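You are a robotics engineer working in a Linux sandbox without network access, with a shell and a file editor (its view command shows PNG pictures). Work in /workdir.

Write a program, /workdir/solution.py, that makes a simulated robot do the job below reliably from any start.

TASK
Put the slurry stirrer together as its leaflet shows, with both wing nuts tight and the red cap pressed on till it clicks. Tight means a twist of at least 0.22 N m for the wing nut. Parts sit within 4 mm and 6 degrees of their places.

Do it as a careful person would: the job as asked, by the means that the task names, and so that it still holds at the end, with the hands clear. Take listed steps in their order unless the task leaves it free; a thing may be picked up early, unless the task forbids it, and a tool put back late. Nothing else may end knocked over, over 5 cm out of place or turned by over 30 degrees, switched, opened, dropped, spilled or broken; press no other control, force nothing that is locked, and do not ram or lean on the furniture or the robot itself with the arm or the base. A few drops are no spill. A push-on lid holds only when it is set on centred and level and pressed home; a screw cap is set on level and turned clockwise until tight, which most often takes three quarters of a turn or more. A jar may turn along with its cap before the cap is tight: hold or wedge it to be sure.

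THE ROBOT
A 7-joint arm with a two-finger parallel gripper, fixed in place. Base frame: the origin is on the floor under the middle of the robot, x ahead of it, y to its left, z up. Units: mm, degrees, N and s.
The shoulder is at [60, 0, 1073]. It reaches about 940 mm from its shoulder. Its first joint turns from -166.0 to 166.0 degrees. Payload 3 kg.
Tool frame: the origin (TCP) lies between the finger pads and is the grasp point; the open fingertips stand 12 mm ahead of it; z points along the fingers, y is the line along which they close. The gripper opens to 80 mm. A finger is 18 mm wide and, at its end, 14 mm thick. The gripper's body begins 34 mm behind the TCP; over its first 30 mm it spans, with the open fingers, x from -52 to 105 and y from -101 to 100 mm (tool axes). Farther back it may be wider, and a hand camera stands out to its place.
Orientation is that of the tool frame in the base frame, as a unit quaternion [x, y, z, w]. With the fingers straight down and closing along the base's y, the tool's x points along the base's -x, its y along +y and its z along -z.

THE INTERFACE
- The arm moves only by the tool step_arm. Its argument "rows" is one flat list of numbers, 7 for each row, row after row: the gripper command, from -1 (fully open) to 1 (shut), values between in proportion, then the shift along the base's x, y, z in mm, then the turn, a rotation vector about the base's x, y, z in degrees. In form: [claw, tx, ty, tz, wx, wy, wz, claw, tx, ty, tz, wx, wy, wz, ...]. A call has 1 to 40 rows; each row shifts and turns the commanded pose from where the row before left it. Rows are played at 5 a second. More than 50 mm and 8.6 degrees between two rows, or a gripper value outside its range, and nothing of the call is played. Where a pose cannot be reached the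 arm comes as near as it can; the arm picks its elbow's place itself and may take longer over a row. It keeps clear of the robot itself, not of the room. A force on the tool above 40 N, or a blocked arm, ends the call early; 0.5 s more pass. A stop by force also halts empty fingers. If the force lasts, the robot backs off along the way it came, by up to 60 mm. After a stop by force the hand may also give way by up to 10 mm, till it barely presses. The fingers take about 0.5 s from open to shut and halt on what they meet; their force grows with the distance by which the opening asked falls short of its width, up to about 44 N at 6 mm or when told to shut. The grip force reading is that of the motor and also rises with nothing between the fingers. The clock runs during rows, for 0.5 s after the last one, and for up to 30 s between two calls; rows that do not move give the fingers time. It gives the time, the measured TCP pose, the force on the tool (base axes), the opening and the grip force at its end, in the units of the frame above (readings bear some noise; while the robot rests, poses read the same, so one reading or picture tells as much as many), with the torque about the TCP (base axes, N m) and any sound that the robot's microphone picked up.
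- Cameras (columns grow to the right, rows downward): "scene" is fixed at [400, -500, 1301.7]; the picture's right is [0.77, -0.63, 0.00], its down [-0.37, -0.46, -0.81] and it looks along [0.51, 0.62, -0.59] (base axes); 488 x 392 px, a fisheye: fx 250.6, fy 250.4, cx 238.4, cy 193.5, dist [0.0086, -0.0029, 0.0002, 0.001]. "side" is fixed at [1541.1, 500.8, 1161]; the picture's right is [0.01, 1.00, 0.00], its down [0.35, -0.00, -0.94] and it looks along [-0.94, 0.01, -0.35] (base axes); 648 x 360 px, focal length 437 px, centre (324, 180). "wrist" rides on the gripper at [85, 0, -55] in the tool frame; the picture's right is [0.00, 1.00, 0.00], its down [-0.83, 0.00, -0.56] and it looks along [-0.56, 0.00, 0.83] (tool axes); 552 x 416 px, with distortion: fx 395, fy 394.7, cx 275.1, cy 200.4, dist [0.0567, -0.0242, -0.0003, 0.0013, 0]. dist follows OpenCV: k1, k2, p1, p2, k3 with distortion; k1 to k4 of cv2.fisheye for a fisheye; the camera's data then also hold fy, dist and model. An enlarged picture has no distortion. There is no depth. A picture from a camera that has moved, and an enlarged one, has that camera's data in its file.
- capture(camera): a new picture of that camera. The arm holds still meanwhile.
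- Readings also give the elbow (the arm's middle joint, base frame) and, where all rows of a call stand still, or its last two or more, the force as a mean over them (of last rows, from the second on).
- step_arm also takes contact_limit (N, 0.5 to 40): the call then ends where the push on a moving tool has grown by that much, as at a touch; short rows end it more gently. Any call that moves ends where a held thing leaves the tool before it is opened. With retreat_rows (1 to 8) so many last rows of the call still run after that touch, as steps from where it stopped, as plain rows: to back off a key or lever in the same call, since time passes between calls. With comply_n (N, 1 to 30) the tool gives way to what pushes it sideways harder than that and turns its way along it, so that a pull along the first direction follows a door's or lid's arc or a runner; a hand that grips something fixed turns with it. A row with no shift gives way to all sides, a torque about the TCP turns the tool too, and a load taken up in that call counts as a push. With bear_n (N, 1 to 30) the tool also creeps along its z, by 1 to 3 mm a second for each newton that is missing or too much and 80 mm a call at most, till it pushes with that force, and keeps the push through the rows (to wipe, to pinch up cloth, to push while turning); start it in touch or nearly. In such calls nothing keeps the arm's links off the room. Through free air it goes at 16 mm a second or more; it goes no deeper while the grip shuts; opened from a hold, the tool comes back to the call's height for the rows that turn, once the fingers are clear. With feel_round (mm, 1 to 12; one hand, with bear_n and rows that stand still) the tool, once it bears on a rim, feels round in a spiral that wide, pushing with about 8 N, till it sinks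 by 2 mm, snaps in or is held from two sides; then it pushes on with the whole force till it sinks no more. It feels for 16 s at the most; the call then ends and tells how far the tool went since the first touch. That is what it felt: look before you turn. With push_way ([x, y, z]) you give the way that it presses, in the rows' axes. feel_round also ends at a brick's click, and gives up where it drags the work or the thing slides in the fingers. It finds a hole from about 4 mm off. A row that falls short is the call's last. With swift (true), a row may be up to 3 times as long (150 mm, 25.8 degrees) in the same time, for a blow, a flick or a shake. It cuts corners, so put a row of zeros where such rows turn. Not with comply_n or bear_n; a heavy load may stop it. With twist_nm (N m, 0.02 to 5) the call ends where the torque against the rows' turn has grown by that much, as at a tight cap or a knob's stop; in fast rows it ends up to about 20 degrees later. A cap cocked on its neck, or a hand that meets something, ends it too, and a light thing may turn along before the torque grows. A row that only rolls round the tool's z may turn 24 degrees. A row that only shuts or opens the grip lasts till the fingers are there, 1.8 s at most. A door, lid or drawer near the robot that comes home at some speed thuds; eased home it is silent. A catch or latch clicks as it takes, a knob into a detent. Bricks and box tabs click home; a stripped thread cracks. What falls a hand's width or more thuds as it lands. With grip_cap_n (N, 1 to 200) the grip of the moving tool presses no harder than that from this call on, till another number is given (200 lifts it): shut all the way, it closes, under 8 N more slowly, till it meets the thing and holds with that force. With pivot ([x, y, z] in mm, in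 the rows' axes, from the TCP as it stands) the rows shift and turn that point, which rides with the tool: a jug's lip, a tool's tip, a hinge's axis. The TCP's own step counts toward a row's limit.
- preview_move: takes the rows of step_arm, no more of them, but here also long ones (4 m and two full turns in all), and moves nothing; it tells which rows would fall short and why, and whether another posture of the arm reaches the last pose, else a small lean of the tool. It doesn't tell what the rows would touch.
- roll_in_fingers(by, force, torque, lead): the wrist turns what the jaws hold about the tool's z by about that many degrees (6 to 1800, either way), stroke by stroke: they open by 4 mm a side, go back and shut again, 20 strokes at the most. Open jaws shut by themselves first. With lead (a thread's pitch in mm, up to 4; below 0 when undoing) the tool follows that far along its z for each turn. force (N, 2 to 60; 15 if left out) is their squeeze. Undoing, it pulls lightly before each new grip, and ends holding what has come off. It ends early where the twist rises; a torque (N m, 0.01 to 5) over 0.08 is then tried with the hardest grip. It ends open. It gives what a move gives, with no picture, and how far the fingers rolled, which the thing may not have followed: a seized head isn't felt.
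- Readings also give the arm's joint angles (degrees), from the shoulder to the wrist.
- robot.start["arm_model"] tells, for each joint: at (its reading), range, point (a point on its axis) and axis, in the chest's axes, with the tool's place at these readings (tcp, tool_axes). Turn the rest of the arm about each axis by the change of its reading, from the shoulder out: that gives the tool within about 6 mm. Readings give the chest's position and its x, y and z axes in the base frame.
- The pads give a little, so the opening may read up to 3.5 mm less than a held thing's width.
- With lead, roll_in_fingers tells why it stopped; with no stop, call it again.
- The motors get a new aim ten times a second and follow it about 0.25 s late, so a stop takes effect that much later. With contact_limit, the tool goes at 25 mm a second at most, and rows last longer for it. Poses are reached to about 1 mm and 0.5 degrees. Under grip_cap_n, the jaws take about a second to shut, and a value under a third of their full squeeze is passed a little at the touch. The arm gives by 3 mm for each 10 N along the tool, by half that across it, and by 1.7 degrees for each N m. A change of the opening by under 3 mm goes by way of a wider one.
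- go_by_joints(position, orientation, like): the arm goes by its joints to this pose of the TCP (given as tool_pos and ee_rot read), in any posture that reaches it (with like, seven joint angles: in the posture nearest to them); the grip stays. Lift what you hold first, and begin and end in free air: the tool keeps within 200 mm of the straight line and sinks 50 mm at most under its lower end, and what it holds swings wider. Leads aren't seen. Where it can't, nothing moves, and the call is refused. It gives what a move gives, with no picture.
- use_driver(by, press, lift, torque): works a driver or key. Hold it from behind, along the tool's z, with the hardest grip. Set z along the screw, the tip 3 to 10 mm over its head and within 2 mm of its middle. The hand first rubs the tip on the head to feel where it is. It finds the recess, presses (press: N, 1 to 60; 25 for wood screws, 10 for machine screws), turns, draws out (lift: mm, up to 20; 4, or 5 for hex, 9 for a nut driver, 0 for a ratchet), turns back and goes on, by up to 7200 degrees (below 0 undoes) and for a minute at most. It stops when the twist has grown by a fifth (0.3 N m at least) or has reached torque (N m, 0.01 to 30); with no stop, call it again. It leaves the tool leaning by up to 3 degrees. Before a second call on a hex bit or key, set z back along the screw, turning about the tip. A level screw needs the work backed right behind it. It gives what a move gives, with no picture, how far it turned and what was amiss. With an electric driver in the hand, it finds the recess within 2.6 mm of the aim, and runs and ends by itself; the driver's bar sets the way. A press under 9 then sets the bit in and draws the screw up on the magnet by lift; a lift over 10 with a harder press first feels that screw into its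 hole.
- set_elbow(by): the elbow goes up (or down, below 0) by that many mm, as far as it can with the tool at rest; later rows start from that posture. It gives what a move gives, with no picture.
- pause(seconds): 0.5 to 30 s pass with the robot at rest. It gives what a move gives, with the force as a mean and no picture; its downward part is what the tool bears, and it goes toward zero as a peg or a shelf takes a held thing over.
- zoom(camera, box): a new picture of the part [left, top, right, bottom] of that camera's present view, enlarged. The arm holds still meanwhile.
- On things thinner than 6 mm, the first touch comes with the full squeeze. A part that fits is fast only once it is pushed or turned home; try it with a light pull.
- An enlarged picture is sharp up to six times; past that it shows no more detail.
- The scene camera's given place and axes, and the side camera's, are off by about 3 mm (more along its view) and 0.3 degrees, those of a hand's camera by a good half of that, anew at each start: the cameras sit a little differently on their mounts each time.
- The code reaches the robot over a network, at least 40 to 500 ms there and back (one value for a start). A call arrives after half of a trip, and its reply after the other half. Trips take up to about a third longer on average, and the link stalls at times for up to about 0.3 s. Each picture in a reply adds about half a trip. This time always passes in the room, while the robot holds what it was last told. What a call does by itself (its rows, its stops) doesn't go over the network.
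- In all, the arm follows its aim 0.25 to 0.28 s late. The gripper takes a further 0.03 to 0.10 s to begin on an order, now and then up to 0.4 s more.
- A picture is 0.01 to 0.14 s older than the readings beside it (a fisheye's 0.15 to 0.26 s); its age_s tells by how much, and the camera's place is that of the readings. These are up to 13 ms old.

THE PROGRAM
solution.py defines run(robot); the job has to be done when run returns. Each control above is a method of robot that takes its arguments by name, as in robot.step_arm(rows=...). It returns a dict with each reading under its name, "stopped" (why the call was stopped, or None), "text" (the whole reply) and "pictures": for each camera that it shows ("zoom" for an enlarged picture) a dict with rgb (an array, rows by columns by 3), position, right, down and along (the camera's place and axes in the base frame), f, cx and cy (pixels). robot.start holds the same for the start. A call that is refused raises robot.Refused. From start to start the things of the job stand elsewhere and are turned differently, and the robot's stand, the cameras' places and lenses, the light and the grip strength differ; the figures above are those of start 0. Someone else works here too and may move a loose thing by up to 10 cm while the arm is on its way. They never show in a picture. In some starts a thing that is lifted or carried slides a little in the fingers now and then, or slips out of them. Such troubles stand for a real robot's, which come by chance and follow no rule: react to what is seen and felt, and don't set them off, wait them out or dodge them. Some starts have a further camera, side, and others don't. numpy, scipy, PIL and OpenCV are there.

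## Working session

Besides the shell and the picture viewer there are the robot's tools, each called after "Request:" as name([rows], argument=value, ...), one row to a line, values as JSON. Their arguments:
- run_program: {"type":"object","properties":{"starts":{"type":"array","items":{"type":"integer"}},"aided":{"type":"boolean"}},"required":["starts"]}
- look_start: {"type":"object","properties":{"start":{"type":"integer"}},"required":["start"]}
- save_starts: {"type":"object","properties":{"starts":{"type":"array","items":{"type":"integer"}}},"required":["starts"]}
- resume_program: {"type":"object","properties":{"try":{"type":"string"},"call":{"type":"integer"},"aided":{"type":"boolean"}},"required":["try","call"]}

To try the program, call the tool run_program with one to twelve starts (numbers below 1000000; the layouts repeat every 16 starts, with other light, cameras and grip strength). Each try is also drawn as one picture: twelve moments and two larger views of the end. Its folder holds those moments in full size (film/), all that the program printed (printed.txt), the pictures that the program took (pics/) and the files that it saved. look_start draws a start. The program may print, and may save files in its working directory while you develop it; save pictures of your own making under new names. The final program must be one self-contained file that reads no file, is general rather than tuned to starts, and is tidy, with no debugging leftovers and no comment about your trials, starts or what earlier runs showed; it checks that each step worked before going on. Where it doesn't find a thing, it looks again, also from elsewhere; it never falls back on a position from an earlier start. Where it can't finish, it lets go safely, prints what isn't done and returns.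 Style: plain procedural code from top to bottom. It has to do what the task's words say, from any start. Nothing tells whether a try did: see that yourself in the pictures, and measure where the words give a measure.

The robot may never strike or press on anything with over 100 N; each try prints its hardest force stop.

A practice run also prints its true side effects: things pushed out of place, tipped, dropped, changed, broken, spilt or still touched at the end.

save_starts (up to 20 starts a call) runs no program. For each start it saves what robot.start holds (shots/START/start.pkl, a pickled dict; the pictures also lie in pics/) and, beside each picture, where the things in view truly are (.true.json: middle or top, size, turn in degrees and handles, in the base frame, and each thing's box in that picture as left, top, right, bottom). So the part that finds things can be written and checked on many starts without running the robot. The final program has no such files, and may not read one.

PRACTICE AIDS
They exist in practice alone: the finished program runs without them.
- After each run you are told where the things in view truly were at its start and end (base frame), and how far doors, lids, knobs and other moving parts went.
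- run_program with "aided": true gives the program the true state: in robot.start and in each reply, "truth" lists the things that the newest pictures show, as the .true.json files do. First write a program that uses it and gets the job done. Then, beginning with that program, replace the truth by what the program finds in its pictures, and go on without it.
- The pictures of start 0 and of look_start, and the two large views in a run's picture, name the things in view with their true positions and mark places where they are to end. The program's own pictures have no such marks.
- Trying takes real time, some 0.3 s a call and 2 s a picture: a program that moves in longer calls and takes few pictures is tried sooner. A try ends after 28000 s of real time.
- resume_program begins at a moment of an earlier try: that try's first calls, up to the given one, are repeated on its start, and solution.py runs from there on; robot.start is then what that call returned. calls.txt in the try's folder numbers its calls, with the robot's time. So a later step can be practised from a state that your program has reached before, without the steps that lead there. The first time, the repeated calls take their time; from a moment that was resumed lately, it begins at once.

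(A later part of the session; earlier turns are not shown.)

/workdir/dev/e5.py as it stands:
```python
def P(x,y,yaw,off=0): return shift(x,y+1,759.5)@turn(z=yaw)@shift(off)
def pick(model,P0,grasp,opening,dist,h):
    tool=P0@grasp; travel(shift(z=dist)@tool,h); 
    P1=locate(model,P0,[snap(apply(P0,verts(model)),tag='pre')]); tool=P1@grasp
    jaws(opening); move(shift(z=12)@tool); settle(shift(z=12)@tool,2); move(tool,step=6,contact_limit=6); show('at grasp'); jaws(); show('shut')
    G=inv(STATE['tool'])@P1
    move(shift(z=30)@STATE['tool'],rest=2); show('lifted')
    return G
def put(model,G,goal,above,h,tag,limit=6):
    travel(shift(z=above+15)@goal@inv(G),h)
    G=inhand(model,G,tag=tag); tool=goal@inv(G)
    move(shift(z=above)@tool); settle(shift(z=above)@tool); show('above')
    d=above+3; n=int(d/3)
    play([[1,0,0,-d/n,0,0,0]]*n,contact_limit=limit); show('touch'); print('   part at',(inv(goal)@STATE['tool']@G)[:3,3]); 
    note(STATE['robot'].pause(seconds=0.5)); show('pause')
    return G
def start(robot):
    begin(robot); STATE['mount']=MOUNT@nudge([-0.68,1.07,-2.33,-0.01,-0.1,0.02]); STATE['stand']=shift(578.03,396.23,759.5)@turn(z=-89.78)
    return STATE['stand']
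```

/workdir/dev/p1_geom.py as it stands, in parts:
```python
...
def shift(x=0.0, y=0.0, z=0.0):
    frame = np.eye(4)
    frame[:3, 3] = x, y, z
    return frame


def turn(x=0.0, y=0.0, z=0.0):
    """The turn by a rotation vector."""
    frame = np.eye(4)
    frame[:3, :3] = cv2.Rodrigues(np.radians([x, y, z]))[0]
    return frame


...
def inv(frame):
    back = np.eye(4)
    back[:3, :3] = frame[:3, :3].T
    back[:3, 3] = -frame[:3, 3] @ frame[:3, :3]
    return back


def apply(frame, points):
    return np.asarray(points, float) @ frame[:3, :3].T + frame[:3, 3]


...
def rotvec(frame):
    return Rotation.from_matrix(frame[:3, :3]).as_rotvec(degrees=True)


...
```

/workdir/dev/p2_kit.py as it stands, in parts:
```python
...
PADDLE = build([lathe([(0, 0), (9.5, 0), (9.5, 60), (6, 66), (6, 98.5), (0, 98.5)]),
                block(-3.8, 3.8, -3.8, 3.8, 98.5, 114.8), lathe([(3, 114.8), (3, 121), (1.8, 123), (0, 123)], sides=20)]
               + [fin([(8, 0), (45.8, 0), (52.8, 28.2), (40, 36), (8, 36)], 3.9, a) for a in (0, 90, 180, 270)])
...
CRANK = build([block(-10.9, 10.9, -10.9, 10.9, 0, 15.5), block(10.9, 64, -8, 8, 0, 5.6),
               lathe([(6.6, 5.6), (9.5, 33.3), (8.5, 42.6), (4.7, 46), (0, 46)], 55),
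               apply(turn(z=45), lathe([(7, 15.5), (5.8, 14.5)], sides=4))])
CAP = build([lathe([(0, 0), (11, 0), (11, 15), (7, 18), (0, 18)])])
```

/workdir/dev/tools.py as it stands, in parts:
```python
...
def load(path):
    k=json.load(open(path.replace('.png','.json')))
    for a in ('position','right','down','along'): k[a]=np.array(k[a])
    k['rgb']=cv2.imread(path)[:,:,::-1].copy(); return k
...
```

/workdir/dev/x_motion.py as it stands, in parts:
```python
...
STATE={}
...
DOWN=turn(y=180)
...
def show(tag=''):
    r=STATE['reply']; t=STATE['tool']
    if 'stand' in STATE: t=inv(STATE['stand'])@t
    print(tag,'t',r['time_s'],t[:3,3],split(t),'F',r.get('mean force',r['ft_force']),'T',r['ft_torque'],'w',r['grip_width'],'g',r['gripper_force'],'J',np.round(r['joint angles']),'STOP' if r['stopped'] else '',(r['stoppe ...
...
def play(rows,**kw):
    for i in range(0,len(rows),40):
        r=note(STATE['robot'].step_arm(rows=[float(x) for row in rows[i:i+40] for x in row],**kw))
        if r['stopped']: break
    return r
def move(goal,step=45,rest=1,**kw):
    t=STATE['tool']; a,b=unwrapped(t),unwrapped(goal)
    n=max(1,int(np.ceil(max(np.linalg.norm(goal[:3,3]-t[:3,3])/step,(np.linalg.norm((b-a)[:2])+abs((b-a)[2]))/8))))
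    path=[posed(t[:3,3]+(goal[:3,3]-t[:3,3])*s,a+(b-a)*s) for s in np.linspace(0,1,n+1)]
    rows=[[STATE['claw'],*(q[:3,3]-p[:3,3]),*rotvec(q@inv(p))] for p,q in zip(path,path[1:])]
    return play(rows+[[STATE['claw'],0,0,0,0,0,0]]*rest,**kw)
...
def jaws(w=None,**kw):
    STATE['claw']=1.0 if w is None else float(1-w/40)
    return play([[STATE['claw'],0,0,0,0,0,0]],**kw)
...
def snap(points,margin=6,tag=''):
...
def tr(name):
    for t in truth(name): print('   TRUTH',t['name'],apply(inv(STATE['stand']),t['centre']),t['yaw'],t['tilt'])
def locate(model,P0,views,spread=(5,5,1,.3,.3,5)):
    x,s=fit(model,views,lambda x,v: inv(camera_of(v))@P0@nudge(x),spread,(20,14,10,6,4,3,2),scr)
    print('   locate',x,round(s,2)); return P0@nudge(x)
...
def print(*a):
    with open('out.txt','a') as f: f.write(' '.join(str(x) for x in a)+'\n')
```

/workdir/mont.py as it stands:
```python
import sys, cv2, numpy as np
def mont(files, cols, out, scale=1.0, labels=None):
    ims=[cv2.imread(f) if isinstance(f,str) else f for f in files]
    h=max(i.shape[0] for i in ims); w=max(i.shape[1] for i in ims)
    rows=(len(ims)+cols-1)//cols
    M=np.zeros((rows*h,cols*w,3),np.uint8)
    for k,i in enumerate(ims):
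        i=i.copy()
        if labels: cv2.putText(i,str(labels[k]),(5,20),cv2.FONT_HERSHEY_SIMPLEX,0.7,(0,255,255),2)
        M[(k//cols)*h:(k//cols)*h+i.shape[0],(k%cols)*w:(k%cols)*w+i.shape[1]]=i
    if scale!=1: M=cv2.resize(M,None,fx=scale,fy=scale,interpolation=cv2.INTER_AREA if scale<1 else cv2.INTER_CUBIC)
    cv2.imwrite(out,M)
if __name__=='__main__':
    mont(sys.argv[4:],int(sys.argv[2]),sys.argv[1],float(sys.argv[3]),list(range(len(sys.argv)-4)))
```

View /workdir/runs/010_start8/film.png

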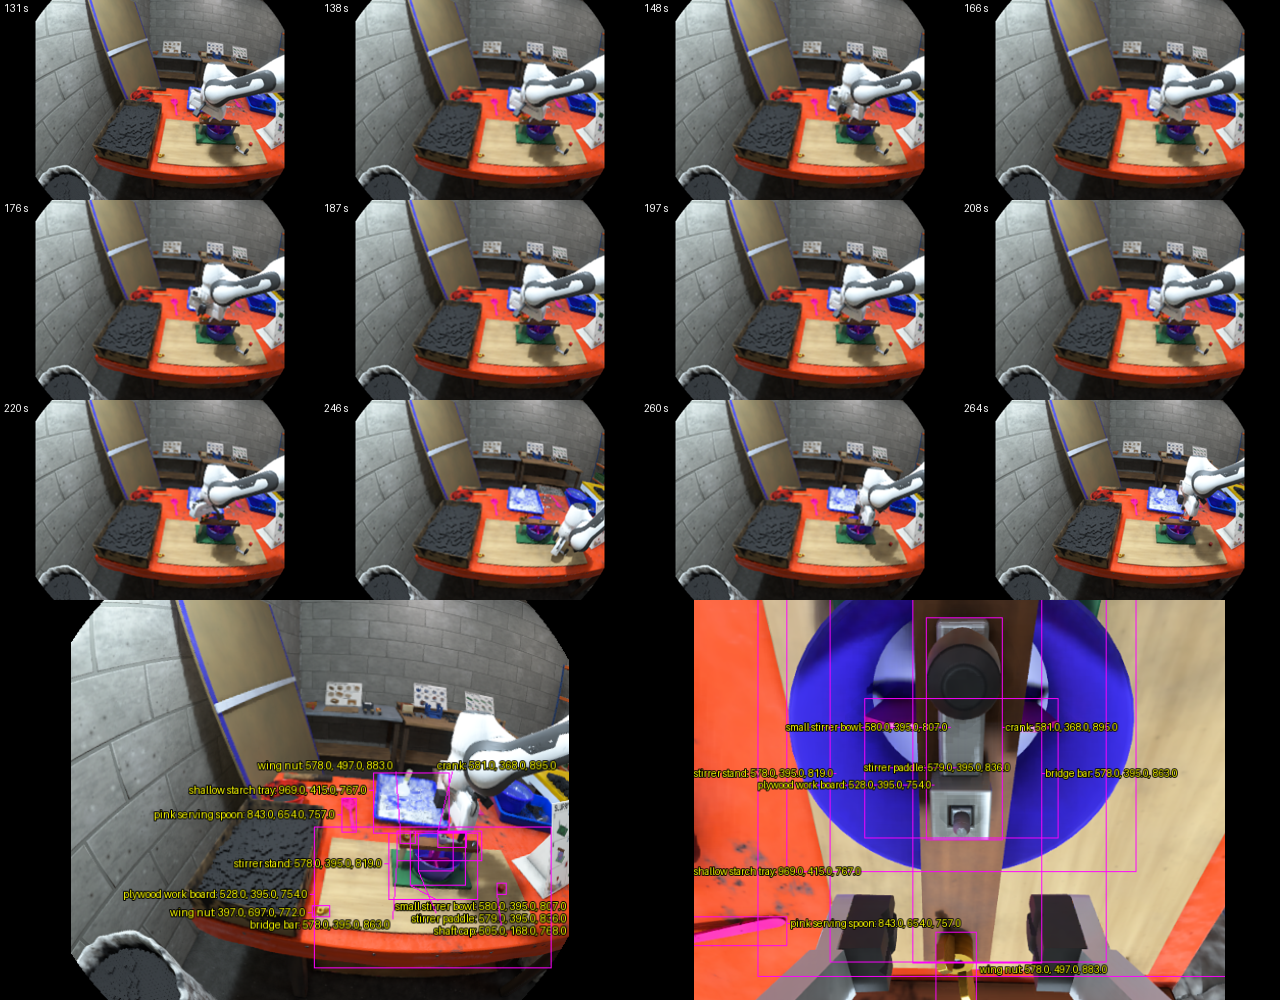

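```bash
cd /workdir && tail -4 runs/010_start8/calls.txt | cut -c1-200
cat > dev/e7.py <<'E'
def run(robot):
    S=start(robot); STATE['claw']=1-36/40
    v=snap(apply(S,[[0,0,110],[0,0,138]]),25,'crank on')
    Pd=locate(PADDLE,S@shift(z=15.5),[v],(4,4,1,.5,.5,5))
    Pc=locate(CRANK,S@shift(z=113),[v],(4,4,2,3,3,5))
    G=pick(CAP,P(505,168,90),shift(z=16)@turn(z=0)@DOWN,36,70,990)
    G=put(CAP,G,shift(*apply(Pd,[0,0,114.8]))@turn(z=0),16,990,'cap'); tr('cap')
    for i in range(14):
        r=play([[1,0,0,-1,0,0,0]]+[[1,0,0,0,0,0,0]]*2); show('push'); tr('cap')
        if r['ft_force'][2]>36 or r['stopped']: break
    print(r['text']); print(r.keys())
    jaws(36); move(shift(z=60)@STATE['tool']); snap(apply(S,[[0,0,110],[0,0,138]]),30,tag='cap on')
    for t in STATE['reply']['truth']: print(t)
E
cat dev/p1_geom.py dev/p2_kit.py dev/p3_fit.py dev/x_motion.py dev/e5.py dev/e7.py > solution.py
```

```text
200 261.0 s step_arm
201 262.4 s step_arm
202 263.6 s step_arm
203 263.7 s zoom
```

Request:
resume_program(try="runs/010_start8", call=203, aided=true)

```text
start 8: the program ran to its end; ended at 307 s after 38 calls; force stops 0; side effects: none; picture: runs/011_start8/film.png
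truly, at the start (base frame, mm): small stirrer bowl middle [583.0, 617.0, 795.0], turned -90.0 degrees; stirrer paddle middle [626.0, 180.0, 820.0], turned -26.0 degrees; bridge bar middle [412.0, 424.0, 766.0], turned 70.0 degrees; crank middle [455.0, 257.0, 782.0], turned -132.0 degrees; wing nut middle [397.0, 697.0, 772.0], turned -93.0 degrees; wing nut middle [408.0, 652.0, 772.0], turned 4.0 degrees; shaft cap middle [505.0, 168.0, 768.0], turned -97.0 degrees; stirrer leaflet middle [619.0, -176.0, 883.0], turned -72.0 degrees
truly, at the end (base frame, mm): small stirrer bowl middle [579.0, 396.0, 807.0], turned -90.0 degrees; stirrer paddle middle [579.0, 396.0, 836.0], turned -89.0 degrees; bridge bar middle [578.0, 395.0, 863.0], turned 90.0 degrees; crank middle [580.0, 369.0, 895.0], turned -89.0 degrees; wing nut middle [397.0, 697.0, 772.0], turned -93.0 degrees; wing nut middle [578.0, 497.0, 883.0], turned 114.0 degrees; shaft cap middle [579.0, 396.0, 898.0], turned 172.0 degrees; stirrer stand middle [578.0, 395.0, 819.0], turned -90.0 degrees; plywood work board middle [528.0, 395.0, 754.0], turned -90.0 degrees; shallow starch tray middle [969.0, 415.0, 767.0], turned 85.0 degrees; pink serving spoon middle [843.0, 654.0, 757.0], turned 10.0 degrees
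```

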